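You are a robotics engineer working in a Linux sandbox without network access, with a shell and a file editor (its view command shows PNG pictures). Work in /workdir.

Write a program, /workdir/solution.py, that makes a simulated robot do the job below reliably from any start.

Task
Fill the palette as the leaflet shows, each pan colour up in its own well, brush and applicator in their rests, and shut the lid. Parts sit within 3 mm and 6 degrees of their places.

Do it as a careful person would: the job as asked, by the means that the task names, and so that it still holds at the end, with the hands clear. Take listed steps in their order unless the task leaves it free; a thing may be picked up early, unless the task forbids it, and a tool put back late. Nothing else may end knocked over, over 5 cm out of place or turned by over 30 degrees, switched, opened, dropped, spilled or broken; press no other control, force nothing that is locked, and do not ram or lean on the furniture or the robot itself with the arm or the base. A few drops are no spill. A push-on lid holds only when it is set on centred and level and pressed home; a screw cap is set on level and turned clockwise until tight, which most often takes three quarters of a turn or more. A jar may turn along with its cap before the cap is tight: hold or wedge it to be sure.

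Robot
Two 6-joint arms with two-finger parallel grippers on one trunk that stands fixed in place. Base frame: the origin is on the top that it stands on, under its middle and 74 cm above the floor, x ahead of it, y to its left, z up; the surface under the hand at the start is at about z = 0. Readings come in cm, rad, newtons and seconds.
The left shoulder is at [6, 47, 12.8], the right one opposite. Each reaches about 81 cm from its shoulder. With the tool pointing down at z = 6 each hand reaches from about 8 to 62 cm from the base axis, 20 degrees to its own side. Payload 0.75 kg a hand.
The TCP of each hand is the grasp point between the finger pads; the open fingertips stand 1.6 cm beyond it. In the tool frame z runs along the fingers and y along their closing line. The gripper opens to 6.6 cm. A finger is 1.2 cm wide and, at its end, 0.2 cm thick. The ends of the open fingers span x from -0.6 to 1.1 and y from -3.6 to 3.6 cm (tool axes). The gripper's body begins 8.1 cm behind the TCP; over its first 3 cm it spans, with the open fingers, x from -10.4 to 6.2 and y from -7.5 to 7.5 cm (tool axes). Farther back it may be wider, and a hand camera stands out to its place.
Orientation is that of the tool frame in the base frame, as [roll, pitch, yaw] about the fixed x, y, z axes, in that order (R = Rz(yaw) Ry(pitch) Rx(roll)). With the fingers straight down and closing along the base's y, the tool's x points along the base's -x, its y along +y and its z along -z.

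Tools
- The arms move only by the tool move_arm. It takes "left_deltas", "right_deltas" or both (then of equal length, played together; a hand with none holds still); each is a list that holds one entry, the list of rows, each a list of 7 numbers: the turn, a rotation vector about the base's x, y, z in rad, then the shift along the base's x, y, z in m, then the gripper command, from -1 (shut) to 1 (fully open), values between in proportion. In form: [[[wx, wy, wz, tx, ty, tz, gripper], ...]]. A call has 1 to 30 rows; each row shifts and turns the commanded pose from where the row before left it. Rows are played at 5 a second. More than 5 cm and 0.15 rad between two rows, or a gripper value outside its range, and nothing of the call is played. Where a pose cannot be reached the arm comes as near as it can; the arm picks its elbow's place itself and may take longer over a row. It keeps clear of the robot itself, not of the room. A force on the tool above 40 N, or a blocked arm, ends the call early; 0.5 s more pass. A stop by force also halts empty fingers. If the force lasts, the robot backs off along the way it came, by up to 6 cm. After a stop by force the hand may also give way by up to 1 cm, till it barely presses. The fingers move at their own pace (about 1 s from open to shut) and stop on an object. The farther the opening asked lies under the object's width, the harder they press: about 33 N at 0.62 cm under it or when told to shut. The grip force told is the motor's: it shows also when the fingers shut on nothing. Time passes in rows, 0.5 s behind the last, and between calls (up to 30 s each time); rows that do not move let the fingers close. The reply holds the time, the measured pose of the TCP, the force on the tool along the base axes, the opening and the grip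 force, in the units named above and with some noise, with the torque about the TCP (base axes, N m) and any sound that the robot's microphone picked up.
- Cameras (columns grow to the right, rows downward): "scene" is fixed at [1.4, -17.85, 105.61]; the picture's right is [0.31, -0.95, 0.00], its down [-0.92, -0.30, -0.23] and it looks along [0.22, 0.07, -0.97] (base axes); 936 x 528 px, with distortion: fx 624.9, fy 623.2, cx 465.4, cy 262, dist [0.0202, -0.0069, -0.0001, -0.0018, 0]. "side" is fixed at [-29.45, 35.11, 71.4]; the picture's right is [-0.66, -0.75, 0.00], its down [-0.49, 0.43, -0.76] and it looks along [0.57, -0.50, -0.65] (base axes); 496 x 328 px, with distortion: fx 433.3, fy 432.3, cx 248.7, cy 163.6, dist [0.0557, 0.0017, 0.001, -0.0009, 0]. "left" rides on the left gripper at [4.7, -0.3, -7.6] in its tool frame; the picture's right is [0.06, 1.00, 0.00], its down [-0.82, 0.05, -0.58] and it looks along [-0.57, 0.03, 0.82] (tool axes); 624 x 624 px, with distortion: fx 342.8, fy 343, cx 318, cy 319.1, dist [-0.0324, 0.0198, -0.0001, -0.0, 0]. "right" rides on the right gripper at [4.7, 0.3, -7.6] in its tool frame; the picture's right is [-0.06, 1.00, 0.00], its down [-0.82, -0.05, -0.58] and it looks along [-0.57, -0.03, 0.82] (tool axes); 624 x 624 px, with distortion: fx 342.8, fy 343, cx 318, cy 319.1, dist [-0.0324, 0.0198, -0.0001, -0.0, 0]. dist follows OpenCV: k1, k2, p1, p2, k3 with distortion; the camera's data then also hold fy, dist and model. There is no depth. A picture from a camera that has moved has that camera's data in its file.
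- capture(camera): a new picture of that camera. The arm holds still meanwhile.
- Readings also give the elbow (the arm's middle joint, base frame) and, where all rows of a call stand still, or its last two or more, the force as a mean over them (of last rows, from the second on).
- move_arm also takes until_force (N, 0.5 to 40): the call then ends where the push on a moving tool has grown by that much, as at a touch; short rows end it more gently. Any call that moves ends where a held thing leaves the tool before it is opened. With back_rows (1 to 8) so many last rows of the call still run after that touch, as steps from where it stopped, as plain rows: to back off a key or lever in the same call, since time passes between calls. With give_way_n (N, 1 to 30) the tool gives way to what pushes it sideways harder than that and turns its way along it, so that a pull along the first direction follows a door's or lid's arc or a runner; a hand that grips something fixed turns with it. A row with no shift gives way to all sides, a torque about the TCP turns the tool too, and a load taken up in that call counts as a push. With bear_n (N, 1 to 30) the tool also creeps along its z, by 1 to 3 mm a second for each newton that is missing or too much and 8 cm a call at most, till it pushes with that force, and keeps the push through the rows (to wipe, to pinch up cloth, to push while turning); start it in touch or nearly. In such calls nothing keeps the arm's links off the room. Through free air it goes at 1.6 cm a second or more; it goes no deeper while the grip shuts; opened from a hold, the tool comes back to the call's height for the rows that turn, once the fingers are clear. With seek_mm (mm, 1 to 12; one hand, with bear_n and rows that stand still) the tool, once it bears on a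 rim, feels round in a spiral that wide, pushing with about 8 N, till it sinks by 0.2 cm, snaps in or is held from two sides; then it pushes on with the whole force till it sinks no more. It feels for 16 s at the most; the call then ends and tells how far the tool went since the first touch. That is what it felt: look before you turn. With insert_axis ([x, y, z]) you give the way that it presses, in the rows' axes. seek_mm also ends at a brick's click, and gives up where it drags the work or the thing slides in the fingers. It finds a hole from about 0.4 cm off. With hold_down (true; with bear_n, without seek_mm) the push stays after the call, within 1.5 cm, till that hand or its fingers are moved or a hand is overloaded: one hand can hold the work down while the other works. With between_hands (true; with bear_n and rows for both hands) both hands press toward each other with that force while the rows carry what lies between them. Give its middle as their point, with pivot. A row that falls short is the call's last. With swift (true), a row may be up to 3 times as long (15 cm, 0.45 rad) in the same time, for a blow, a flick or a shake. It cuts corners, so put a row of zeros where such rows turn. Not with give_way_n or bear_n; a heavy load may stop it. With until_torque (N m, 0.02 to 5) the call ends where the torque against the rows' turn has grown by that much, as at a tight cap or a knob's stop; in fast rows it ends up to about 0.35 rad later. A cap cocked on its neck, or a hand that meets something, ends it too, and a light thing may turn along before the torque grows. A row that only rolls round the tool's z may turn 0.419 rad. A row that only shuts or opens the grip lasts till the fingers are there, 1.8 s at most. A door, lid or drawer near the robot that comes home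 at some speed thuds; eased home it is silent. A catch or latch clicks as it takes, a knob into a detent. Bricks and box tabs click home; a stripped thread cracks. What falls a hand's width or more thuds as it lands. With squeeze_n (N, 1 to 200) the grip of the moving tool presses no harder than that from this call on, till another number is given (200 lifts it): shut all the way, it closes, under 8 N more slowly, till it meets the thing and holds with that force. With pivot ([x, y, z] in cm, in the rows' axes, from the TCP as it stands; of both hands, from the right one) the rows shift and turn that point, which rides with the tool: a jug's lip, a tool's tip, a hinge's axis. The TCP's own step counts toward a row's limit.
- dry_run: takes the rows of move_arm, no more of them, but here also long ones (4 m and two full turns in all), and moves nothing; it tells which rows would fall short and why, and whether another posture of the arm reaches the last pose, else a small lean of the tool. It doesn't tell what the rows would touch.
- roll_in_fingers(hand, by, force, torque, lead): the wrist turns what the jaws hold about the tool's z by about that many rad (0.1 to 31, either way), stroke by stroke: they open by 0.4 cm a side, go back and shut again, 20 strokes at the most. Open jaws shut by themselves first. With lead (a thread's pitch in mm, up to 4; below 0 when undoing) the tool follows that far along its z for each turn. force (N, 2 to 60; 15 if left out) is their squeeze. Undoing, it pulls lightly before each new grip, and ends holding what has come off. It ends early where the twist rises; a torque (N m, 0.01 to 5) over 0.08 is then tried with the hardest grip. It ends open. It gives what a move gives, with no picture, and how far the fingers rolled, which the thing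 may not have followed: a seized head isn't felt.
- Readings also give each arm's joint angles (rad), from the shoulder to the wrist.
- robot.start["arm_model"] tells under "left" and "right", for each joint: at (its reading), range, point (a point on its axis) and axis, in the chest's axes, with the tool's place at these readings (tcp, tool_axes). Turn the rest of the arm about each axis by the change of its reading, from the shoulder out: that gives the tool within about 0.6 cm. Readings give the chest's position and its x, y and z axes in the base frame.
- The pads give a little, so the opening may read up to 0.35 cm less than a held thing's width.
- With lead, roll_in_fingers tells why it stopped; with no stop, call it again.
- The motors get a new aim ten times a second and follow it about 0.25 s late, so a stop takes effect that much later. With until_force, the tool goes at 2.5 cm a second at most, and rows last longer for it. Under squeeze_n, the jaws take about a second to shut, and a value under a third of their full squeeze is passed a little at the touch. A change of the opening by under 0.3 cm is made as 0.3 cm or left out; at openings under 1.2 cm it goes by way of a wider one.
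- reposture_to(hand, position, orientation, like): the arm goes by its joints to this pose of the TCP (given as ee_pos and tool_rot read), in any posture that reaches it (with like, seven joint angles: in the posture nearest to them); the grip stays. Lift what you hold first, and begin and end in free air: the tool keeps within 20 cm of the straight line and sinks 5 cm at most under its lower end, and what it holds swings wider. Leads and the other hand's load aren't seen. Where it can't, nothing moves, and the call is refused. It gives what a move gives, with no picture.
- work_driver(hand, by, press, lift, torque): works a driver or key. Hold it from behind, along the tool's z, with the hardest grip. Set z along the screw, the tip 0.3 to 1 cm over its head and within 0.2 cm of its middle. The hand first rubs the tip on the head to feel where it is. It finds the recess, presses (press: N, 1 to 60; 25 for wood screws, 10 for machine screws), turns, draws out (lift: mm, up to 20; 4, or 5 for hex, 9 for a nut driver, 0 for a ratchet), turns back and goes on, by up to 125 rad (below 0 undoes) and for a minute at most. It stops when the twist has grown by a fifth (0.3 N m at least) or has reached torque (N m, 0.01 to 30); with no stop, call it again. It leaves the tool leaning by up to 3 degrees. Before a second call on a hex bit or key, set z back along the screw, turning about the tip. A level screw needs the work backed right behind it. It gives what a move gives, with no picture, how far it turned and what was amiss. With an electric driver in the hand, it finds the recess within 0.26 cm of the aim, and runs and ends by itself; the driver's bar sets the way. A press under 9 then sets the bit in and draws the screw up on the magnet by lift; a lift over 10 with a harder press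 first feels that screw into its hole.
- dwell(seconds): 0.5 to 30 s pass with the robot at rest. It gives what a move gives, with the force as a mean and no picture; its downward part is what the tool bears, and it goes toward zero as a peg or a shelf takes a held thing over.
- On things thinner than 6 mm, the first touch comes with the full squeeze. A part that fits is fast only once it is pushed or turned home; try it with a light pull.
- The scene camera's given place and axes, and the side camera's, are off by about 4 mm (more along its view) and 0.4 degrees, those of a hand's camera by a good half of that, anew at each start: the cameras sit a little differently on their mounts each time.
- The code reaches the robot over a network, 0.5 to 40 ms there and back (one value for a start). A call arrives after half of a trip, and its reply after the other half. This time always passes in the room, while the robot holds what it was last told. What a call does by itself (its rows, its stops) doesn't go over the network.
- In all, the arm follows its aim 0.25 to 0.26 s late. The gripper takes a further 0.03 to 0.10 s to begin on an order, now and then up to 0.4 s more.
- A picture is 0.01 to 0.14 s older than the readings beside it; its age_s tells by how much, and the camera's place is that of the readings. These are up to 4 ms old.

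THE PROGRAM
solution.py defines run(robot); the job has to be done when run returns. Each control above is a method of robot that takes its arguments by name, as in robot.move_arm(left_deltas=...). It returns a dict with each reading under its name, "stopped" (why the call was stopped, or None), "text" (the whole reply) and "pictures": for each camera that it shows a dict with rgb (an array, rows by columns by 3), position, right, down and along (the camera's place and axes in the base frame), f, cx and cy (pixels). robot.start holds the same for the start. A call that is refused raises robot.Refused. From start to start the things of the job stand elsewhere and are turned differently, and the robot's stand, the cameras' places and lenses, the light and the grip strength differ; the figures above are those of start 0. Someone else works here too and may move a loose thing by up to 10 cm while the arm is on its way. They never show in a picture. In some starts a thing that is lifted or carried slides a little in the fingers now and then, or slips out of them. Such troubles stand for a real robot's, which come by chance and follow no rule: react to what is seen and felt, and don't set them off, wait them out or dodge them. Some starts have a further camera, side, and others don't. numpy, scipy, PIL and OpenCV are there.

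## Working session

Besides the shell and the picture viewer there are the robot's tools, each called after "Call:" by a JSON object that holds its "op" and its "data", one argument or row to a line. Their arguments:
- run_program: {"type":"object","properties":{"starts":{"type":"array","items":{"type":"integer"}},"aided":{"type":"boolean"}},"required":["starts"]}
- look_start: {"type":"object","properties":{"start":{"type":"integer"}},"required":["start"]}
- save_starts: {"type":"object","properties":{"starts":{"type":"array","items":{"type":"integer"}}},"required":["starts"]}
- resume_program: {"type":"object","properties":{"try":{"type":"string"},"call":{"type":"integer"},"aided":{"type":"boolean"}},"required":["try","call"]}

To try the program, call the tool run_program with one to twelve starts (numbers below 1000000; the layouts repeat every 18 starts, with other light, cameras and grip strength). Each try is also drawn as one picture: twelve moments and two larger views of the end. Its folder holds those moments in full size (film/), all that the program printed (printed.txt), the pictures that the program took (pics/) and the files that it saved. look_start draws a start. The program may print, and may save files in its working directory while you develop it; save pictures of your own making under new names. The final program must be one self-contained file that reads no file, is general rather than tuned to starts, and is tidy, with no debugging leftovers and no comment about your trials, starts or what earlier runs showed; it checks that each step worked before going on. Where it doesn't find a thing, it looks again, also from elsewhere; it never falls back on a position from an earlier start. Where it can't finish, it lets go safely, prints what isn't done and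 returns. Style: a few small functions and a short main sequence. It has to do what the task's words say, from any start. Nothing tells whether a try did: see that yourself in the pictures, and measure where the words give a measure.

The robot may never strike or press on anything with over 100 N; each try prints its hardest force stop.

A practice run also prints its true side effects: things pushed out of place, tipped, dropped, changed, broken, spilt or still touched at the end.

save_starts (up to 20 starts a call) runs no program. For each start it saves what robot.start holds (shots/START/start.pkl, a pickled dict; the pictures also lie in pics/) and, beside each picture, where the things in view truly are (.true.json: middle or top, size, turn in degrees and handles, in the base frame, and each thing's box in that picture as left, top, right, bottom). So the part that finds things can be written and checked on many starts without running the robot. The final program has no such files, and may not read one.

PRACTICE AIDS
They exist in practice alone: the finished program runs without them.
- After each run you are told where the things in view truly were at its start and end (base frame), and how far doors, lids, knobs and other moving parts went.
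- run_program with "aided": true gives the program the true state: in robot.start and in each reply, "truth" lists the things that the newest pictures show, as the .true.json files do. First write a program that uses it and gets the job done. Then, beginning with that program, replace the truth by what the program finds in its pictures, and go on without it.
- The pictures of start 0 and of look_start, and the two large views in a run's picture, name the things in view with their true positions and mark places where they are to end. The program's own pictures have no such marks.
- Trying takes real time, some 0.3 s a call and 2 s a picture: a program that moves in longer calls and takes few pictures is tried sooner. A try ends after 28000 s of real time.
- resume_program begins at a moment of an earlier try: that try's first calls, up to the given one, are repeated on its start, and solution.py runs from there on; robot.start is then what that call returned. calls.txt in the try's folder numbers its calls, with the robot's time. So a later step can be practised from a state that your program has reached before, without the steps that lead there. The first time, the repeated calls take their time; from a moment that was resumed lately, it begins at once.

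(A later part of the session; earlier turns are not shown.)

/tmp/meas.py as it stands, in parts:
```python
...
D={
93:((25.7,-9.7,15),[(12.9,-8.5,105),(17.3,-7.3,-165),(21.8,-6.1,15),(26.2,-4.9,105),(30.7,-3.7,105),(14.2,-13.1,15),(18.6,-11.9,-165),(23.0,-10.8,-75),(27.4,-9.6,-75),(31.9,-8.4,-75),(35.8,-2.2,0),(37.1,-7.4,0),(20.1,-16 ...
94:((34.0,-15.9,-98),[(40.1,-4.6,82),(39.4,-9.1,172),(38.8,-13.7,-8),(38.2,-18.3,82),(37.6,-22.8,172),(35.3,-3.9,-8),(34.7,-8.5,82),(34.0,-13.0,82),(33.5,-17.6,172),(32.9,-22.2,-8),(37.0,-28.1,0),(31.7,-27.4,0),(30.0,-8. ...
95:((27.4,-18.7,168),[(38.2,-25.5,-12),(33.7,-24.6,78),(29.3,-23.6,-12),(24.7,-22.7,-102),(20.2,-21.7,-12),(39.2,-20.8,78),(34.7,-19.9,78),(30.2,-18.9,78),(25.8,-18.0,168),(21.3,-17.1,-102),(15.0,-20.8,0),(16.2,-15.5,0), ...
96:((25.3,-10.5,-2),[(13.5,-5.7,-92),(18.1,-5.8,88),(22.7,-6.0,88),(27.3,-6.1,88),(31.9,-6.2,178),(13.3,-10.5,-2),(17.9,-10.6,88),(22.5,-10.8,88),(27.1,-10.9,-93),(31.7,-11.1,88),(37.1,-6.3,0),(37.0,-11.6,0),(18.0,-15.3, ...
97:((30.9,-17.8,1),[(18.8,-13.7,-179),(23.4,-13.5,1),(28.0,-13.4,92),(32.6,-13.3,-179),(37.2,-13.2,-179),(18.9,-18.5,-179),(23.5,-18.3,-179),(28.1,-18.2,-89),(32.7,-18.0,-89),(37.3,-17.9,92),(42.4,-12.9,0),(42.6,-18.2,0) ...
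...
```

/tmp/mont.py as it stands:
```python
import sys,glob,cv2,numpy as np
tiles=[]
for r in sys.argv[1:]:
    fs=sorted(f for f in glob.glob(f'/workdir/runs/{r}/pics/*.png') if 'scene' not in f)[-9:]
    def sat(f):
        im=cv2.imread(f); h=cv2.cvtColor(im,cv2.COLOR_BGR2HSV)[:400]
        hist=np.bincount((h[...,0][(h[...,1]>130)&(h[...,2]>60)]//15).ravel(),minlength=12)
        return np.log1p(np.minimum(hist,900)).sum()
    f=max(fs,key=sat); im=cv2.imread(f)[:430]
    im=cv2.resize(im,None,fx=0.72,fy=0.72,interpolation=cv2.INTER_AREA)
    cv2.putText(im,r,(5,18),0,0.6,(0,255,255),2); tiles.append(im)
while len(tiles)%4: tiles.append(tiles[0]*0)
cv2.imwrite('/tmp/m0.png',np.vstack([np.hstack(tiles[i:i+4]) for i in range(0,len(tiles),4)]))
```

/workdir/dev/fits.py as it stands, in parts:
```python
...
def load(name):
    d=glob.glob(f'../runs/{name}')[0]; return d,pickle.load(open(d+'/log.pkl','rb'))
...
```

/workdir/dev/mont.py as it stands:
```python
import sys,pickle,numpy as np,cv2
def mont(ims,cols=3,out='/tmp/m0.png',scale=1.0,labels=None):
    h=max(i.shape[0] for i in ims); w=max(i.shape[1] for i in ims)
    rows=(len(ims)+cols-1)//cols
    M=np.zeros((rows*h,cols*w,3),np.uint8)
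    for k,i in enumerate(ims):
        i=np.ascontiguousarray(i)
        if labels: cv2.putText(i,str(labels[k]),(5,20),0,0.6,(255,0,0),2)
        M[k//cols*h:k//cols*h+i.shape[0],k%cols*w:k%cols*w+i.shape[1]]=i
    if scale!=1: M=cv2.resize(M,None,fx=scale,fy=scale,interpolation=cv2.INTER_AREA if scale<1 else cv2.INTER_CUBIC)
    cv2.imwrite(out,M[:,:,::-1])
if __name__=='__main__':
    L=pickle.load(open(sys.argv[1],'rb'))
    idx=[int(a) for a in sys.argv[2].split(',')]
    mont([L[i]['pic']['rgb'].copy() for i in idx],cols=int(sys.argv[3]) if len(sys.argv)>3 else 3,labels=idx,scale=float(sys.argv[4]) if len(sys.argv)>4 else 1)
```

View /tmp/m0.png

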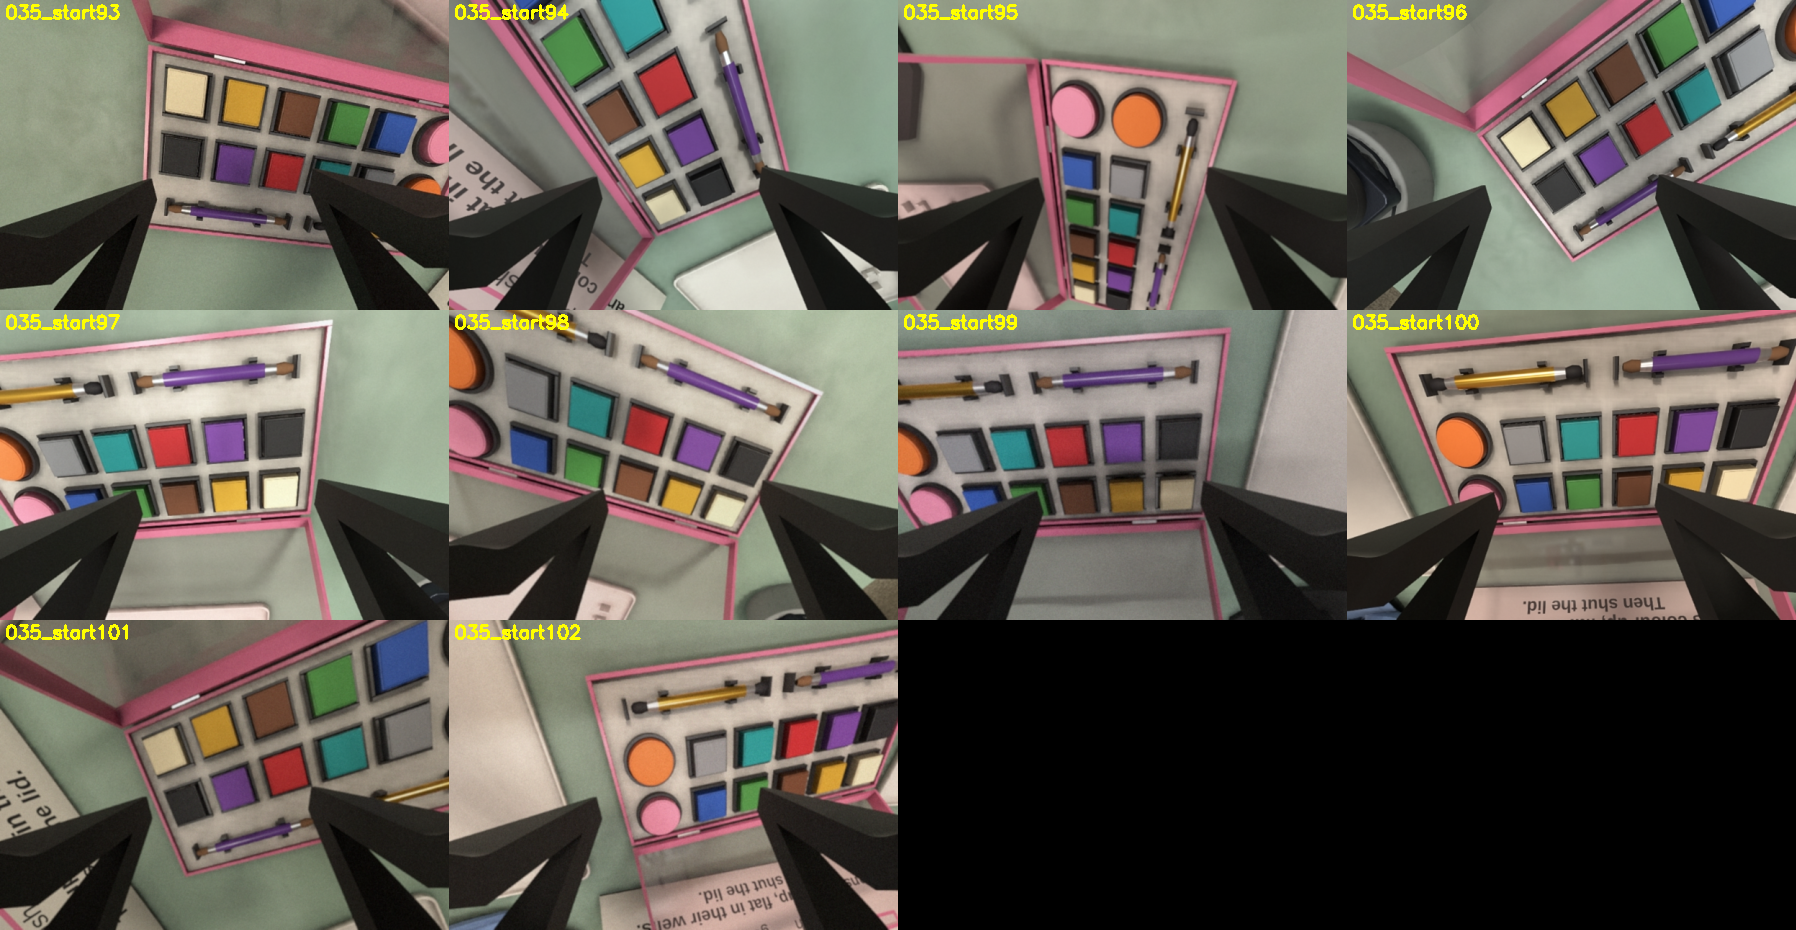

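Call:
{"op": "run_program", "data": {
  "starts": [103,104,105,106,107,108,109,110],
  "aided": false
}}

```text
start 103: the program ran to its end; ended at 816 s after 397 calls; force stops 0; side effects: none; picture: runs/036_start103/film.png
truly, at the start (base frame, cm): cream colour palette middle [28.8, -8.4, 1.2], turned 166.0 degrees; square colour pan middle [36.6, -29.8, 0.7], turned -11.0 degrees; square colour pan middle [31.0, 8.3, 1.1], turned -90.0 degrees; square colour pan middle [31.3, -30.8, 0.7], turned -68.0 degrees; square colour pan middle [31.0, 20.7, 1.1], turned -90.0 degrees; square colour pan middle [40.0, 8.3, 1.1], turned -90.0 degrees; square colour pan middle [36.4, -40.2, 1.1], turned 113.0 degrees; square colour pan middle [29.6, -44.4, 1.1], turned 92.0 degrees; square colour pan middle [40.0, 20.7, 1.1], turned -90.0 degrees; square colour pan middle [31.0, 14.5, 1.1], turned -90.0 degrees; square colour pan middle [40.0, -50.9, 1.1], turned -90.0 degrees; round blusher pan middle [31.0, -51.0, 1.1], turned -90.0 degrees; round blusher pan middle [40.0, 14.5, 1.1], turned -90.0 degrees; lip brush middle [24.0, -44.8, 1.4], turned -90.0 degrees; sponge applicator middle [24.0, 14.5, 1.4], turned -90.0 degrees; palette lid middle [25.9, -20.3, 7.7], turned to 118.7 degrees (shut 0.0, open 120.0)
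truly, at the end (base frame, cm): cream colour palette middle [29.2, -7.5, 1.2], turned 166.0 degrees; square colour pan middle [39.7, -14.8, 1.7], turned 166.0 degrees; square colour pan middle [35.2, -13.7, 1.7], turned 76.0 degrees; square colour pan middle [30.8, -12.6, 1.7], turned 76.0 degrees; square colour pan middle [26.4, -11.4, 1.7], turned 166.0 degrees; square colour pan middle [21.9, -10.3, 1.7], turned 166.0 degrees; square colour pan middle [40.9, -10.2, 1.7], turned -104.0 degrees; square colour pan middle [36.5, -9.1, 1.7], turned -104.0 degrees; square colour pan middle [32.0, -7.9, 1.7], turned 166.0 degrees; square colour pan middle [27.6, -6.8, 1.7], turned -14.0 degrees; square colour pan middle [23.1, -5.6, 1.7], turned -104.0 degrees; round blusher pan middle [16.8, -9.1, 1.7], turned -89.0 degrees; round blusher pan middle [18.0, -4.0, 1.7], turned 132.0 degrees; lip brush middle [37.3, -4.4, 2.0], turned -14.0 degrees; sponge applicator middle [23.6, -1.0, 2.0], turned -14.0 degrees; folded pyjama top middle [32.5, 42.2, 3.1], turned -90.0 degrees
truly, parts that move: palette lid turns from 0 (shut) to 120 (open) degrees: 118.7 at the start, -0 to 120 on the way, -0 at the end
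the green was no longer where it had been

start 104: the program ran to its end; ended at 693 s after 360 calls; force stops 0; side effects: none; picture: runs/036_start104/film.png
truly, at the start (base frame, cm): cream colour palette middle [26.9, -8.9, 1.2], turned -174.0 degrees; square colour pan middle [30.5, -44.6, 1.1], turned -89.0 degrees; square colour pan middle [30.7, 9.5, 1.1], turned -88.0 degrees; square colour pan middle [37.4, -37.6, 1.1], turned -6.0 degrees; square colour pan middle [30.2, 21.9, 1.1], turned -88.0 degrees; square colour pan middle [39.7, 9.9, 1.1], turned -88.0 degrees; square colour pan middle [36.0, -45.2, 1.1], turned 167.0 degrees; square colour pan middle [32.0, -39.5, 1.1], turned -113.0 degrees; square colour pan middle [39.2, 22.3, 1.1], turned -88.0 degrees; square colour pan middle [30.4, 15.7, 1.1], turned -88.0 degrees; square colour pan middle [39.6, -50.7, 1.1], turned -89.0 degrees; round blusher pan middle [30.6, -50.8, 1.1], turned -89.0 degrees; round blusher pan middle [39.4, 16.1, 1.1], turned -88.0 degrees; lip brush middle [23.5, -44.7, 1.4], turned -89.0 degrees; sponge applicator middle [23.5, 15.4, 1.4], turned -88.0 degrees; palette lid middle [28.1, -21.1, 7.7], turned to 118.7 degrees (shut 0.0, open 120.0)
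truly, at the end (base frame, cm): cream colour palette middle [26.7, -9.0, 1.2], turned -174.0 degrees; square colour pan middle [39.1, -12.3, 1.7], turned 6.0 degrees; square colour pan middle [34.5, -12.7, 1.7], turned 96.0 degrees; square colour pan middle [29.9, -13.2, 1.7], turned -84.0 degrees; square colour pan middle [25.4, -13.6, 1.7], turned 96.0 degrees; square colour pan middle [20.8, -14.1, 1.7], turned -174.0 degrees; square colour pan middle [38.6, -7.5, 1.7], turned -84.0 degrees; square colour pan middle [34.0, -8.0, 1.7], turned -84.0 degrees; square colour pan middle [29.4, -8.4, 1.7], turned 96.0 degrees; square colour pan middle [24.9, -8.8, 1.7], turned 6.0 degrees; square colour pan middle [20.3, -9.3, 1.7], turned -84.0 degrees; round blusher pan middle [15.5, -14.7, 1.7], turned -95.0 degrees; round blusher pan middle [14.9, -9.4, 1.7], turned 126.0 degrees; lip brush middle [33.2, -3.3, 2.0], turned 6.0 degrees; sponge applicator middle [19.1, -4.8, 2.1], turned 6.0 degrees; folded pyjama top middle [32.5, 42.2, 3.1], turned -90.0 degrees
truly, parts that move: palette lid turns from 0 (shut) to 120 (open) degrees: 118.7 at the start, -0 to 120 on the way, -0 at the end

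start 105: the program ran to its end; ended at 720 s after 393 calls; force stops 0; side effects: none; picture: runs/036_start105/film.png
truly, at the start (base frame, cm): cream colour palette middle [34.2, -19.9, 1.2], turned -86.0 degrees; square colour pan middle [30.4, -45.8, 1.1], turned 30.0 degrees; square colour pan middle [31.1, 4.3, 1.1], turned -93.0 degrees; square colour pan middle [45.5, -46.9, 1.1], turned -95.0 degrees; square colour pan middle [31.7, 16.7, 1.1], turned -93.0 degrees; square colour pan middle [40.1, 3.8, 1.1], turned -93.0 degrees; square colour pan middle [41.1, -48.3, 1.1], turned -91.0 degrees; square colour pan middle [21.1, -32.9, 0.7], turned -134.0 degrees; square colour pan middle [40.7, 16.2, 1.1], turned -93.0 degrees; square colour pan middle [31.4, 10.5, 1.1], turned -93.0 degrees; square colour pan middle [41.0, -54.5, 1.1], turned -91.0 degrees; round blusher pan middle [32.0, -54.4, 1.1], turned -91.0 degrees; round blusher pan middle [40.4, 10.0, 1.1], turned -93.0 degrees; lip brush middle [25.1, -48.1, 1.4], turned -91.0 degrees; sponge applicator middle [24.5, 10.8, 1.4], turned -93.0 degrees; folded pyjama top middle [32.5, 37.2, 3.1], turned -90.0 degrees
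truly, at the end (base frame, cm): cream colour palette middle [33.8, -19.5, 1.2], turned -88.0 degrees; square colour pan middle [37.8, -7.3, 1.7], turned -178.0 degrees; square colour pan middle [38.0, -12.0, 1.7], turned -88.0 degrees; square colour pan middle [38.2, -16.6, 1.7], turned -87.0 degrees; square colour pan middle [38.4, -21.2, 1.7], turned -178.0 degrees; square colour pan middle [38.6, -25.7, 1.7], turned -88.0 degrees; square colour pan middle [33.1, -7.6, 1.7], turned 93.0 degrees; square colour pan middle [33.3, -12.1, 1.7], turned 2.0 degrees; square colour pan middle [33.4, -16.8, 1.7], turned 92.0 degrees; square colour pan middle [33.6, -21.3, 1.7], turned -178.0 degrees; square colour pan middle [33.8, -25.9, 1.7], turned 2.0 degrees; round blusher pan middle [38.9, -31.0, 1.7], turned 0.0 degrees; round blusher pan middle [33.6, -31.3, 1.7], turned -59.0 degrees; lip brush middle [28.6, -12.6, 2.0], turned 92.0 degrees; sponge applicator middle [29.1, -26.8, 2.0], turned -88.0 degrees; folded pyjama top middle [32.5, 37.2, 3.1], turned -90.0 degrees
truly, parts that move: palette lid turns from 0 (shut) to 120 (open) degrees: 118.4 at the start, -0 to 120 on the way, -0 at the end
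the blue was no longer where it had been

start 106: the program ran to its end; ended at 886 s after 437 calls; force stops 0; side effects: none; picture: runs/036_start106/film.png
truly, at the start (base frame, cm): cream colour palette middle [27.3, -11.2, 1.2], turned -167.0 degrees; square colour pan middle [31.4, -45.2, 1.1], turned -90.0 degrees; square colour pan middle [31.8, 7.9, 1.1], turned -83.0 degrees; square colour pan middle [40.4, -39.1, 1.1], turned -90.0 degrees; square colour pan middle [30.2, 20.2, 1.1], turned -83.0 degrees; square colour pan middle [40.7, 9.0, 1.1], turned -83.0 degrees; square colour pan middle [40.4, -45.3, 1.1], turned -90.0 degrees; square colour pan middle [24.0, -28.9, 0.7], turned 73.0 degrees; square colour pan middle [39.2, 21.3, 1.1], turned -83.0 degrees; square colour pan middle [31.0, 14.0, 1.1], turned -83.0 degrees; square colour pan middle [40.4, -51.5, 1.1], turned -90.0 degrees; round blusher pan middle [31.4, -51.4, 1.1], turned -90.0 degrees; round blusher pan middle [39.9, 15.2, 1.1], turned -83.0 degrees; lip brush middle [24.5, -45.2, 1.4], turned -90.0 degrees; sponge applicator middle [24.1, 13.2, 1.4], turned -83.0 degrees; palette lid middle [30.1, -23.1, 7.7], turned to 118.7 degrees (shut 0.0, open 120.0)
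truly, at the end (base frame, cm): cream colour palette middle [26.9, -11.0, 1.2], turned -166.0 degrees; square colour pan middle [39.7, -12.6, 1.7], turned 104.0 degrees; square colour pan middle [35.2, -13.7, 1.7], turned -166.0 degrees; square colour pan middle [30.7, -14.7, 1.7], turned 104.0 degrees; square colour pan middle [26.3, -15.8, 1.7], turned -166.0 degrees; square colour pan middle [21.8, -16.9, 1.7], turned -167.0 degrees; square colour pan middle [38.5, -7.9, 1.7], turned 14.0 degrees; square colour pan middle [34.1, -9.0, 1.7], turned -76.0 degrees; square colour pan middle [29.6, -10.1, 1.7], turned 104.0 degrees; square colour pan middle [25.1, -11.2, 1.7], turned 14.0 degrees; square colour pan middle [20.7, -12.3, 1.7], turned -77.0 degrees; round blusher pan middle [16.6, -18.3, 1.7], turned -17.0 degrees; round blusher pan middle [15.4, -13.1, 1.7], turned 141.0 degrees; lip brush middle [32.6, -4.6, 2.0], turned -166.0 degrees; sponge applicator middle [19.1, -7.8, 2.0], turned 13.0 degrees; folded pyjama top middle [32.5, 42.2, 3.1], turned -90.0 degrees
truly, parts that move: palette lid turns from 0 (shut) to 120 (open) degrees: 118.7 at the start, -0 to 120 on the way, -0 at the end
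the cream was no longer where it had been
the right arm stopped: stopped in row 6 (right hand): the held thing left the tool; the commanded pose is now the measured one

start 107: the program ran to its end; ended at 857 s after 457 calls; force stops 0; side effects: none; picture: runs/036_start107/film.png
truly, at the start (base frame, cm): cream colour palette middle [27.8, -21.3, 1.2], turned 10.0 degrees; square colour pan middle [31.0, -44.5, 1.1], turned -90.0 degrees; square colour pan middle [30.5, 9.1, 1.1], turned -87.0 degrees; square colour pan middle [36.4, -41.9, 1.1], turned -114.0 degrees; square colour pan middle [29.7, 21.5, 1.1], turned -87.0 degrees; square colour pan middle [39.5, 9.6, 1.1], turned -87.0 degrees; square colour pan middle [43.6, -43.9, 1.1], turned -18.0 degrees; square colour pan middle [28.2, -37.4, 1.1], turned -144.0 degrees; square colour pan middle [38.7, 22.0, 1.1], turned -87.0 degrees; square colour pan middle [30.1, 15.3, 1.1], turned -87.0 degrees; square colour pan middle [40.0, -50.7, 1.1], turned -90.0 degrees; round blusher pan middle [31.0, -50.7, 1.1], turned -90.0 degrees; round blusher pan middle [39.1, 15.8, 1.1], turned -87.0 degrees; lip brush middle [24.1, -44.5, 1.4], turned -90.0 degrees; sponge applicator middle [23.2, 14.9, 1.4], turned -87.0 degrees; folded pyjama top middle [32.5, 42.2, 3.1], turned -90.0 degrees
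truly, at the end (base frame, cm): cream colour palette middle [27.0, -21.4, 1.2], turned 10.0 degrees; square colour pan middle [14.5, -19.1, 1.7], turned 100.0 degrees; square colour pan middle [19.0, -18.3, 1.7], turned 10.0 degrees; square colour pan middle [23.6, -17.5, 1.7], turned 10.0 degrees; square colour pan middle [28.1, -16.7, 1.7], turned 100.0 degrees; square colour pan middle [32.6, -15.9, 1.7], turned 100.0 degrees; square colour pan middle [15.3, -23.9, 1.7], turned -80.0 degrees; square colour pan middle [19.9, -23.0, 1.7], turned 10.0 degrees; square colour pan middle [24.4, -22.2, 1.7], turned -170.0 degrees; square colour pan middle [28.9, -21.4, 1.7], turned 100.0 degrees; square colour pan middle [33.4, -20.6, 1.7], turned -80.0 degrees; round blusher pan middle [37.8, -14.9, 1.7], turned 113.0 degrees; round blusher pan middle [38.6, -20.1, 1.7], turned 37.0 degrees; lip brush middle [21.1, -27.5, 2.0], turned -170.0 degrees; sponge applicator middle [35.0, -25.0, 2.0], turned -170.0 degrees; folded pyjama top middle [32.5, 42.2, 3.1], turned -90.0 degrees
truly, parts that move: palette lid turns from 0 (shut) to 120 (open) degrees: 118.7 at the start, -0 to 120 on the way, -0 at the end
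the cream was no longer where it had been
the right arm stopped: stopped in row 6 (right hand): the held thing left the tool; the commanded pose is now the measured one

start 108: the program ran to its end; ended at 903 s after 462 calls; force stops 0; side effects: none; picture: runs/036_start108/film.png
truly, at the start (base frame, cm): cream colour palette middle [25.5, -12.2, 1.2], turned 8.0 degrees; square colour pan middle [34.3, -44.7, 1.1], turned 129.0 degrees; square colour pan middle [30.2, 9.7, 1.1], turned -88.0 degrees; square colour pan middle [39.9, -40.2, 1.1], turned -5.0 degrees; square colour pan middle [29.8, 22.1, 1.1], turned -88.0 degrees; square colour pan middle [39.2, 10.0, 1.1], turned -88.0 degrees; square colour pan middle [23.5, -30.6, 0.7], turned 30.0 degrees; square colour pan middle [28.8, -30.8, 0.7], turned -47.0 degrees; square colour pan middle [38.8, 22.4, 1.1], turned -88.0 degrees; square colour pan middle [30.0, 15.9, 1.1], turned -88.0 degrees; square colour pan middle [40.4, -51.3, 1.1], turned -91.0 degrees; round blusher pan middle [31.4, -51.1, 1.1], turned -91.0 degrees; round blusher pan middle [39.0, 16.2, 1.1], turned -88.0 degrees; lip brush middle [24.6, -44.7, 1.4], turned -91.0 degrees; sponge applicator middle [23.0, 15.7, 1.4], turned -88.0 degrees; palette lid middle [23.8, 0.0, 7.7], turned to 118.7 degrees (shut 0.0, open 120.0)
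truly, at the end (base frame, cm): cream colour palette middle [25.8, -13.1, 1.2], turned 8.0 degrees; square colour pan middle [13.2, -10.4, 1.7], turned -82.0 degrees; square colour pan middle [17.8, -9.8, 1.7], turned -172.0 degrees; square colour pan middle [22.3, -9.1, 1.7], turned 98.0 degrees; square colour pan middle [26.9, -8.4, 1.7], turned -172.0 degrees; square colour pan middle [31.5, -7.8, 1.7], turned -172.0 degrees; square colour pan middle [13.9, -15.1, 1.7], turned -82.0 degrees; square colour pan middle [18.5, -14.5, 1.7], turned -82.0 degrees; square colour pan middle [23.0, -13.8, 1.7], turned 98.0 degrees; square colour pan middle [27.6, -13.2, 1.7], turned 8.0 degrees; square colour pan middle [32.1, -12.6, 1.7], turned 98.0 degrees; round blusher pan middle [36.7, -7.0, 1.7], turned 116.0 degrees; round blusher pan middle [37.4, -12.2, 1.7], turned -53.0 degrees; lip brush middle [19.6, -19.1, 2.0], turned -172.0 degrees; sponge applicator middle [33.3, -17.1, 2.0], turned -172.0 degrees; folded pyjama top middle [32.5, 42.2, 3.1], turned -90.0 degrees
truly, parts that move: palette lid turns from 0 (shut) to 120 (open) degrees: 118.7 at the start, -0 to 120 on the way, -0 at the end
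the palette was not where it was expected
the palette was not where it was expected
the palette was not where it was expected
the orange does not sit in its place

start 109: the program ran to its end; ended at 738 s after 387 calls; force stops 0; side effects: none; picture: runs/036_start109/film.png
truly, at the start (base frame, cm): cream colour palette middle [26.4, -16.6, 1.2], turned -175.0 degrees; square colour pan middle [32.7, -41.6, 1.1], turned -45.0 degrees; square colour pan middle [30.9, 8.4, 1.1], turned -90.0 degrees; square colour pan middle [40.0, -38.3, 1.1], turned -90.0 degrees; square colour pan middle [30.8, 20.8, 1.1], turned -90.0 degrees; square colour pan middle [39.9, 8.5, 1.1], turned -90.0 degrees; square colour pan middle [40.0, -44.5, 1.1], turned -90.0 degrees; square colour pan middle [27.8, -36.9, 1.1], turned -90.0 degrees; square colour pan middle [39.8, 20.9, 1.1], turned -90.0 degrees; square colour pan middle [30.8, 14.6, 1.1], turned -90.0 degrees; square colour pan middle [40.0, -50.7, 1.1], turned -90.0 degrees; round blusher pan middle [31.0, -50.7, 1.1], turned -90.0 degrees; round blusher pan middle [39.8, 14.7, 1.1], turned -90.0 degrees; lip brush middle [24.1, -44.5, 1.4], turned -90.0 degrees; sponge applicator middle [23.9, 14.5, 1.4], turned -90.0 degrees; palette lid middle [27.4, -28.9, 7.7], turned to 118.7 degrees (shut 0.0, open 120.0)
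truly, at the end (base frame, cm): cream colour palette middle [25.9, -17.5, 1.2], turned -174.0 degrees; square colour pan middle [38.3, -20.6, 1.7], turned 96.0 degrees; square colour pan middle [33.7, -21.1, 1.7], turned 97.0 degrees; square colour pan middle [29.2, -21.6, 1.7], turned 96.0 degrees; square colour pan middle [24.6, -22.1, 1.7], turned -174.0 degrees; square colour pan middle [20.0, -22.6, 1.7], turned 96.0 degrees; square colour pan middle [37.7, -15.8, 1.7], turned 6.0 degrees; square colour pan middle [33.1, -16.3, 1.7], turned 96.0 degrees; square colour pan middle [28.6, -16.8, 1.7], turned 96.0 degrees; square colour pan middle [24.1, -17.3, 1.7], turned 6.0 degrees; square colour pan middle [19.5, -17.8, 1.7], turned -84.0 degrees; round blusher pan middle [14.8, -23.3, 1.7], turned -26.0 degrees; round blusher pan middle [14.1, -18.0, 1.7], turned 177.0 degrees; lip brush middle [32.4, -11.7, 2.0], turned 6.0 degrees; sponge applicator middle [18.4, -13.3, 2.0], turned -174.0 degrees; folded pyjama top middle [32.5, 42.2, 3.1], turned -90.0 degrees
truly, parts that move: palette lid turns from 0 (shut) to 120 (open) degrees: 118.7 at the start, -0 to 120 on the way, -0 at the end
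the red was no longer where it had been

start 110: the program ran to its end; ended at 718 s after 364 calls; force stops 0; side effects: none; picture: runs/036_start110/film.png
truly, at the start (base frame, cm): cream colour palette middle [23.2, -8.6, 1.2], turned -161.0 degrees; square colour pan middle [32.1, -39.7, 1.1], turned -13.0 degrees; square colour pan middle [29.6, 15.1, 1.1], turned -94.0 degrees; square colour pan middle [42.1, -33.5, 1.1], turned 131.0 degrees; square colour pan middle [30.5, 27.5, 1.1], turned -94.0 degrees; square colour pan middle [38.6, 14.5, 1.1], turned -94.0 degrees; square colour pan middle [39.2, -38.8, 1.1], turned -90.0 degrees; square colour pan middle [31.3, -32.7, 1.1], turned 46.0 degrees; square colour pan middle [39.5, 26.8, 1.1], turned -94.0 degrees; square colour pan middle [30.1, 21.3, 1.1], turned -94.0 degrees; square colour pan middle [39.2, -45.0, 1.1], turned -90.0 degrees; round blusher pan middle [30.2, -45.0, 1.1], turned -90.0 degrees; round blusher pan middle [39.1, 20.6, 1.1], turned -94.0 degrees; lip brush middle [23.3, -38.8, 1.4], turned -90.0 degrees; sponge applicator middle [23.2, 21.9, 1.4], turned -94.0 degrees; palette lid middle [27.3, -20.2, 7.7], turned to 118.7 degrees (shut 0.0, open 120.0)
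truly, at the end (base frame, cm): cream colour palette middle [22.6, -8.6, 1.2], turned -160.0 degrees; square colour pan middle [35.4, -8.7, 1.7], turned -70.0 degrees; square colour pan middle [31.1, -10.3, 1.7], turned 20.0 degrees; square colour pan middle [26.8, -11.8, 1.7], turned 20.0 degrees; square colour pan middle [22.5, -13.4, 1.7], turned 110.0 degrees; square colour pan middle [18.2, -15.0, 1.7], turned 110.0 degrees; square colour pan middle [33.8, -4.2, 1.7], turned 20.0 degrees; square colour pan middle [29.5, -5.8, 1.7], turned -160.0 degrees; square colour pan middle [25.2, -7.3, 1.7], turned 110.0 degrees; square colour pan middle [20.8, -8.9, 1.7], turned 20.0 degrees; square colour pan middle [16.5, -10.5, 1.7], turned -70.0 degrees; round blusher pan middle [13.2, -16.9, 1.7], turned -10.0 degrees; round blusher pan middle [11.3, -11.9, 1.7], turned 116.0 degrees; lip brush middle [27.4, -1.5, 2.0], turned -160.0 degrees; sponge applicator middle [14.3, -6.3, 2.0], turned 20.0 degrees; folded pyjama top middle [32.5, 47.2, 3.1], turned -90.0 degrees
truly, parts that move: palette lid turns from 0 (shut) to 120 (open) degrees: 118.7 at the start, -0 to 120 on the way, -0 at the end
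```

```bash
cd /workdir && python /tmp/mont.py $(for s in 103 104 105 106 107 108 109 110; do echo 036_start$s; done)
python - <<'EOF'
import re
src=open('/tmp/meas.py').read()
new='''D={
103:((29.2,-7.5,166),[(39.7,-14.8,166),(35.2,-13.7,76),(30.8,-12.6,76),(26.4,-11.4,166),(21.9,-10.3,166),(40.9,-10.2,-104),(36.5,-9.1,-104),(32.0,-7.9,166),(27.6,-6.8,-14),(23.1,-5.6,-104),(16.8,-9.1,0),(18.0,-4.0,0),(37.3,-4.4,-14),(23.6,-1.0,-14)]),
104:((26.7,-9.0,-174),[(39.1,-12.3,6),(34.5,-12.7,96),(29.9,-13.2,-84),(25.4,-13.6,96),(20.8,-14.1,-174),(38.6,-7.5,-84),(34.0,-8.0,-84),(29.4,-8.4,96),(24.9,-8.8,6),(20.3,-9.3,-84),(15.5,-14.7,0),(14.9,-9.4,0),(33.2,-3.3,6),(19.1,-4.8,6)]),
105:((33.8,-19.5,-88),[(37.8,-7.3,-178),(38.0,-12.0,-88),(38.2,-16.6,-87),(38.4,-21.2,-178),(38.6,-25.7,-88),(33.1,-7.6,93),(33.3,-12.1,2),(33.4,-16.8,92),(33.6,-21.3,-178),(33.8,-25.9,2),(38.9,-31.0,0),(33.6,-31.3,0),(28.6,-12.6,92),(29.1,-26.8,-88)]),
106:((26.9,-11.0,-166),[(39.7,-12.6,104),(35.2,-13.7,-166),(30.7,-14.7,104),(26.3,-15.8,-166),(21.8,-16.9,-167),(38.5,-7.9,14),(34.1,-9.0,-76),(29.6,-10.1,104),(25.1,-11.2,14),(20.7,-12.3,-77),(16.6,-18.3,0),(15.4,-13.1,0),(32.6,-4.6,-166),(19.1,-7.8,13)]),
107:((27.0,-21.4,10),[(14.5,-19.1,100),(19.0,-18.3,10),(23.6,-17.5,10),(28.1,-16.7,100),(32.6,-15.9,100),(15.3,-23.9,-80),(19.9,-23.0,10),(24.4,-22.2,-170),(28.9,-21.4,100),(33.4,-20.6,-80),(37.8,-14.9,0),(38.6,-20.1,0),(21.1,-27.5,-170),(35.0,-25.0,-170)]),
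108:((25.8,-13.1,8),[(13.2,-10.4,-82),(17.8,-9.8,-172),(22.3,-9.1,98),(26.9,-8.4,-172),(31.5,-7.8,-172),(13.9,-15.1,-82),(18.5,-14.5,-82),(23.0,-13.8,98),(27.6,-13.2,8),(32.1,-12.6,98),(36.7,-7.0,0),(37.4,-12.2,0),(19.6,-19.1,-172),(33.3,-17.1,-172)]),
109:((25.9,-17.5,-174),[(38.3,-20.6,96),(33.7,-21.1,97),(29.2,-21.6,96),(24.6,-22.1,-174),(20.0,-22.6,96),(37.7,-15.8,6),(33.1,-16.3,96),(28.6,-16.8,96),(24.1,-17.3,6),(19.5,-17.8,-84),(14.8,-23.3,0),(14.1,-18.0,0),(32.4,-11.7,6),(18.4,-13.3,-174)]),
110:((22.6,-8.6,-160),[(35.4,-8.7,-70),(31.1,-10.3,20),(26.8,-11.8,20),(22.5,-13.4,110),(18.2,-15.0,110),(33.8,-4.2,20),(29.5,-5.8,-160),(25.2,-7.3,110),(20.8,-8.9,20),(16.5,-10.5,-70),(13.2,-16.9,0),(11.3,-11.9,0),(27.4,-1.5,-160),(14.3,-6.3,20)]),
}
'''
exec(re.sub(r'D=\{.*?\n\}\n',lambda m:new,src,flags=re.S))
EOF
for s in 106 107; do echo == $s; grep -n -i -E 'left the tool|stop' runs/036_start$s/calls.txt | head; done
```

```text
103 yaw 165.6 pans max 0.14 sticks [-0.03+0.02j  0.09+0.12j] turn max 0.4
104 yaw -174.5 pans max 0.11 sticks [0.03-0.02j 0.21+0.12j] turn max 0.5
105 yaw -87.8 pans max 0.16 sticks [-0.05+0.1j   0.16+0.05j] turn max 0.8
106 yaw -166.4 pans max 0.17 sticks [ 0.01+0.14j -0.12+0.09j] turn max 0.6
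107 yaw 10.0 pans max 0.13 sticks [0.18+0.04j 0.31+0.1j ] turn max 0.0
108 yaw 8.0 pans max 0.12 sticks [ 0.08-0.05j -0.08+0.03j] turn max 0.0
109 yaw -173.7 pans max 0.13 sticks [-0.04-0.03j  0.05+0.04j] turn max 0.7
110 yaw -160.1 pans max 0.15 sticks [0.12-0.01j 0.07+0.04j] turn max 0.1
== 106
== 107
```

View /tmp/m0.png

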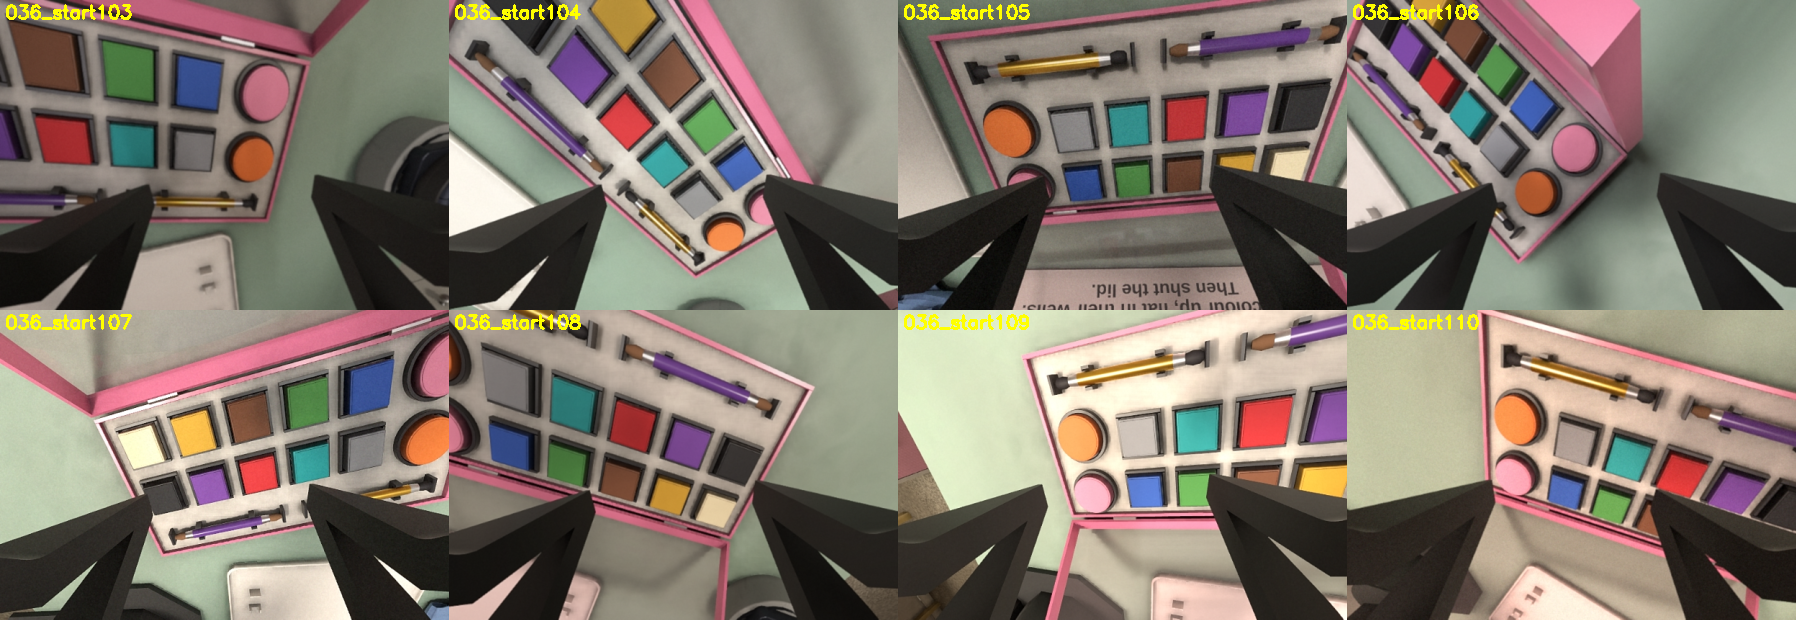

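```bash
cd /workdir && python - <<'EOF'
import re,numpy as np
src=open('/tmp/meas.py').read()
ns={}; exec(src.split('W=np')[0],ns); D=ns['D']
D.update({
103:((29.2,-7.5,166),[(39.7,-14.8,166),(35.2,-13.7,76),(30.8,-12.6,76),(26.4,-11.4,166),(21.9,-10.3,166),(40.9,-10.2,-104),(36.5,-9.1,-104),(32.0,-7.9,166),(27.6,-6.8,-14),(23.1,-5.6,-104),(16.8,-9.1,0),(18.0,-4.0,0),(37.3,-4.4,-14),(23.6,-1.0,-14)]),
104:((26.7,-9.0,-174),[(39.1,-12.3,6),(34.5,-12.7,96),(29.9,-13.2,-84),(25.4,-13.6,96),(20.8,-14.1,-174),(38.6,-7.5,-84),(34.0,-8.0,-84),(29.4,-8.4,96),(24.9,-8.8,6),(20.3,-9.3,-84),(15.5,-14.7,0),(14.9,-9.4,0),(33.2,-3.3,6),(19.1,-4.8,6)]),
105:((33.8,-19.5,-88),[(37.8,-7.3,-178),(38.0,-12.0,-88),(38.2,-16.6,-87),(38.4,-21.2,-178),(38.6,-25.7,-88),(33.1,-7.6,93),(33.3,-12.1,2),(33.4,-16.8,92),(33.6,-21.3,-178),(33.8,-25.9,2),(38.9,-31.0,0),(33.6,-31.3,0),(28.6,-12.6,92),(29.1,-26.8,-88)]),
106:((26.9,-11.0,-166),[(39.7,-12.6,104),(35.2,-13.7,-166),(30.7,-14.7,104),(26.3,-15.8,-166),(21.8,-16.9,-167),(38.5,-7.9,14),(34.1,-9.0,-76),(29.6,-10.1,104),(25.1,-11.2,14),(20.7,-12.3,-77),(16.6,-18.3,0),(15.4,-13.1,0),(32.6,-4.6,-166),(19.1,-7.8,13)]),
107:((27.0,-21.4,10),[(14.5,-19.1,100),(19.0,-18.3,10),(23.6,-17.5,10),(28.1,-16.7,100),(32.6,-15.9,100),(15.3,-23.9,-80),(19.9,-23.0,10),(24.4,-22.2,-170),(28.9,-21.4,100),(33.4,-20.6,-80),(37.8,-14.9,0),(38.6,-20.1,0),(21.1,-27.5,-170),(35.0,-25.0,-170)]),
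108:((25.8,-13.1,8),[(13.2,-10.4,-82),(17.8,-9.8,-172),(22.3,-9.1,98),(26.9,-8.4,-172),(31.5,-7.8,-172),(13.9,-15.1,-82),(18.5,-14.5,-82),(23.0,-13.8,98),(27.6,-13.2,8),(32.1,-12.6,98),(36.7,-7.0,0),(37.4,-12.2,0),(19.6,-19.1,-172),(33.3,-17.1,-172)]),
109:((25.9,-17.5,-174),[(38.3,-20.6,96),(33.7,-21.1,97),(29.2,-21.6,96),(24.6,-22.1,-174),(20.0,-22.6,96),(37.7,-15.8,6),(33.1,-16.3,96),(28.6,-16.8,96),(24.1,-17.3,6),(19.5,-17.8,-84),(14.8,-23.3,0),(14.1,-18.0,0),(32.4,-11.7,6),(18.4,-13.3,-174)]),
110:((22.6,-8.6,-160),[(35.4,-8.7,-70),(31.1,-10.3,20),(26.8,-11.8,20),(22.5,-13.4,110),(18.2,-15.0,110),(33.8,-4.2,20),(29.5,-5.8,-160),(25.2,-7.3,110),(20.8,-8.9,20),(16.5,-10.5,-70),(13.2,-16.9,0),(11.3,-11.9,0),(27.4,-1.5,-160),(14.3,-6.3,20)]),
})
W=np.array([(4.6*c-12,y) for y in (4.4,-0.35) for c in range(5)]+[(11.7,4.55),(11.7,-0.7),(-7.05,-5.03),(6.95,-5.03)])@[1,1j]
L=[];offs=[]
for s,((x,y,a),P) in D.items():
    P=np.array(P); p=P[:,0]+1j*P[:,1]
    w=W[:12]-W[:12].mean(); rot=np.vdot(w,p[:12]-p[:12].mean()); rot/=abs(rot)
    loc=(p-(x+1j*y))/rot; off=(loc-W)[:12].mean(); offs.append(off); L.append(loc-off)
L=np.array(L); print('mean frame offset',np.mean(offs).round(3))
L=L+np.mean(offs)
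print('mean places',L.mean(0).round(2))
for s,l in zip(D,L): print(s,l[12:].round(2), 'from (-7,-5),(7,-5):',np.abs(l[12:]-np.array([-7-5j,7-5j])).round(2))
EOF
ls shots | head -3; python - <<'EOF'
import json,glob
f=sorted(glob.glob('/workdir/shots/*/pics/*scene.true.json')+glob.glob('/workdir/shots/*/*scene.true.json'))[0]
for t in json.load(open(f)) if isinstance(json.load(open(f)),list) else json.load(open(f)).get('things',[]):
    if 'brush' in str(t) or 'applic' in str(t) or 'palette' in str(t): print(t)
EOF
```

```text
mean frame offset (-0.01+0.041j)
mean places [-12.01+4.46j  -7.4 +4.46j  -2.81+4.46j   1.79+4.47j   6.39+4.49j
 -12.  -0.35j  -7.41-0.32j  -2.8 -0.34j   1.78-0.32j   6.38-0.3j
  11.68+4.6j   11.7 -0.72j  -7.03-5.02j   6.99-4.98j]
93 [-7.08-5.04j  7.11-4.99j] from (-7,-5),(7,-5): [0.09 0.11]
94 [-7.07-5.02j  7.16-5.j  ] from (-7,-5),(7,-5): [0.07 0.16]
95 [-6.89-5.01j  6.92-5.05j] from (-7,-5),(7,-5): [0.11 0.1 ]
96 [-7.18-5.01j  7.03-5.05j] from (-7,-5),(7,-5): [0.18 0.06]
97 [-7.04-5.02j  6.86-4.99j] from (-7,-5),(7,-5): [0.05 0.14]
98 [-6.85-5.01j  6.86-4.95j] from (-7,-5),(7,-5): [0.15 0.15]
99 [-6.95-4.94j  6.85-4.98j] from (-7,-5),(7,-5): [0.08 0.15]
100 [-7.15-5.07j  6.96-5.02j] from (-7,-5),(7,-5): [0.16 0.04]
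101 [-7.06-5.04j  7.02-4.98j] from (-7,-5),(7,-5): [0.07 0.03]
102 [-7.04-5.06j  6.88-5.j  ] from (-7,-5),(7,-5): [0.08 0.12]
103 [-7.06-5.05j  7.05-4.95j] from (-7,-5),(7,-5): [0.08 0.08]
104 [-7.03-5.04j  7.15-4.91j] from (-7,-5),(7,-5): [0.05 0.17]
105 [-7.14-4.99j  7.07-5.04j] from (-7,-5),(7,-5): [0.14 0.08]
106 [-7.01-4.96j  6.86-5.02j] from (-7,-5),(7,-5): [0.04 0.14]
107 [-6.95-4.96j  7.18-4.9j ] from (-7,-5),(7,-5): [0.07 0.2 ]
108 [-6.91-5.06j  6.93-4.97j] from (-7,-5),(7,-5): [0.1  0.07]
109 [-7.13-5.j    6.96-4.94j] from (-7,-5),(7,-5): [0.13 0.07]
110 [-6.91-5.05j  7.05-4.99j] from (-7,-5),(7,-5): [0.11 0.05]
0
1
10
{'name': 'cream colour palette', 'centre': [25.5, -12.2, 1.2], 'size': [30.4, 14.8, 2.3], 'yaw': 8.0, 'tilt': 0, 'foot_top_z': [0.0, 2.3], 'box': [421, 178, 537, 364]}
{'name': 'lip brush', 'centre': [24.6, -44.7, 1.4], 'size': [11.2, 0.9, 0.9], 'yaw': -91.0, 'tilt': 9, 'foot_top_z': [0.9, 2.0], 'box': [632, 319, 700, 344]}
{'name': 'sponge applicator', 'centre': [23.0, 15.7, 1.4], 'size': [11.2, 0.9, 0.9], 'yaw': -88.0, 'tilt': 9, 'foot_top_z': [0.9, 2.0], 'box': [291, 221, 354, 242]}
{'name': 'palette lid', 'centre': [23.8, 0.0, 7.7], 'handles': [[23.3, 3.7, 14.7]], 'moves': 'turns', 'axis': [-0.99, -0.14, 0.0], 'pivot': [24.4, -4.7, 1.6], 'now': 118.7, 'shut_open': [0.0, 120.0], 'box': [357, 139, 453, 347]}
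```

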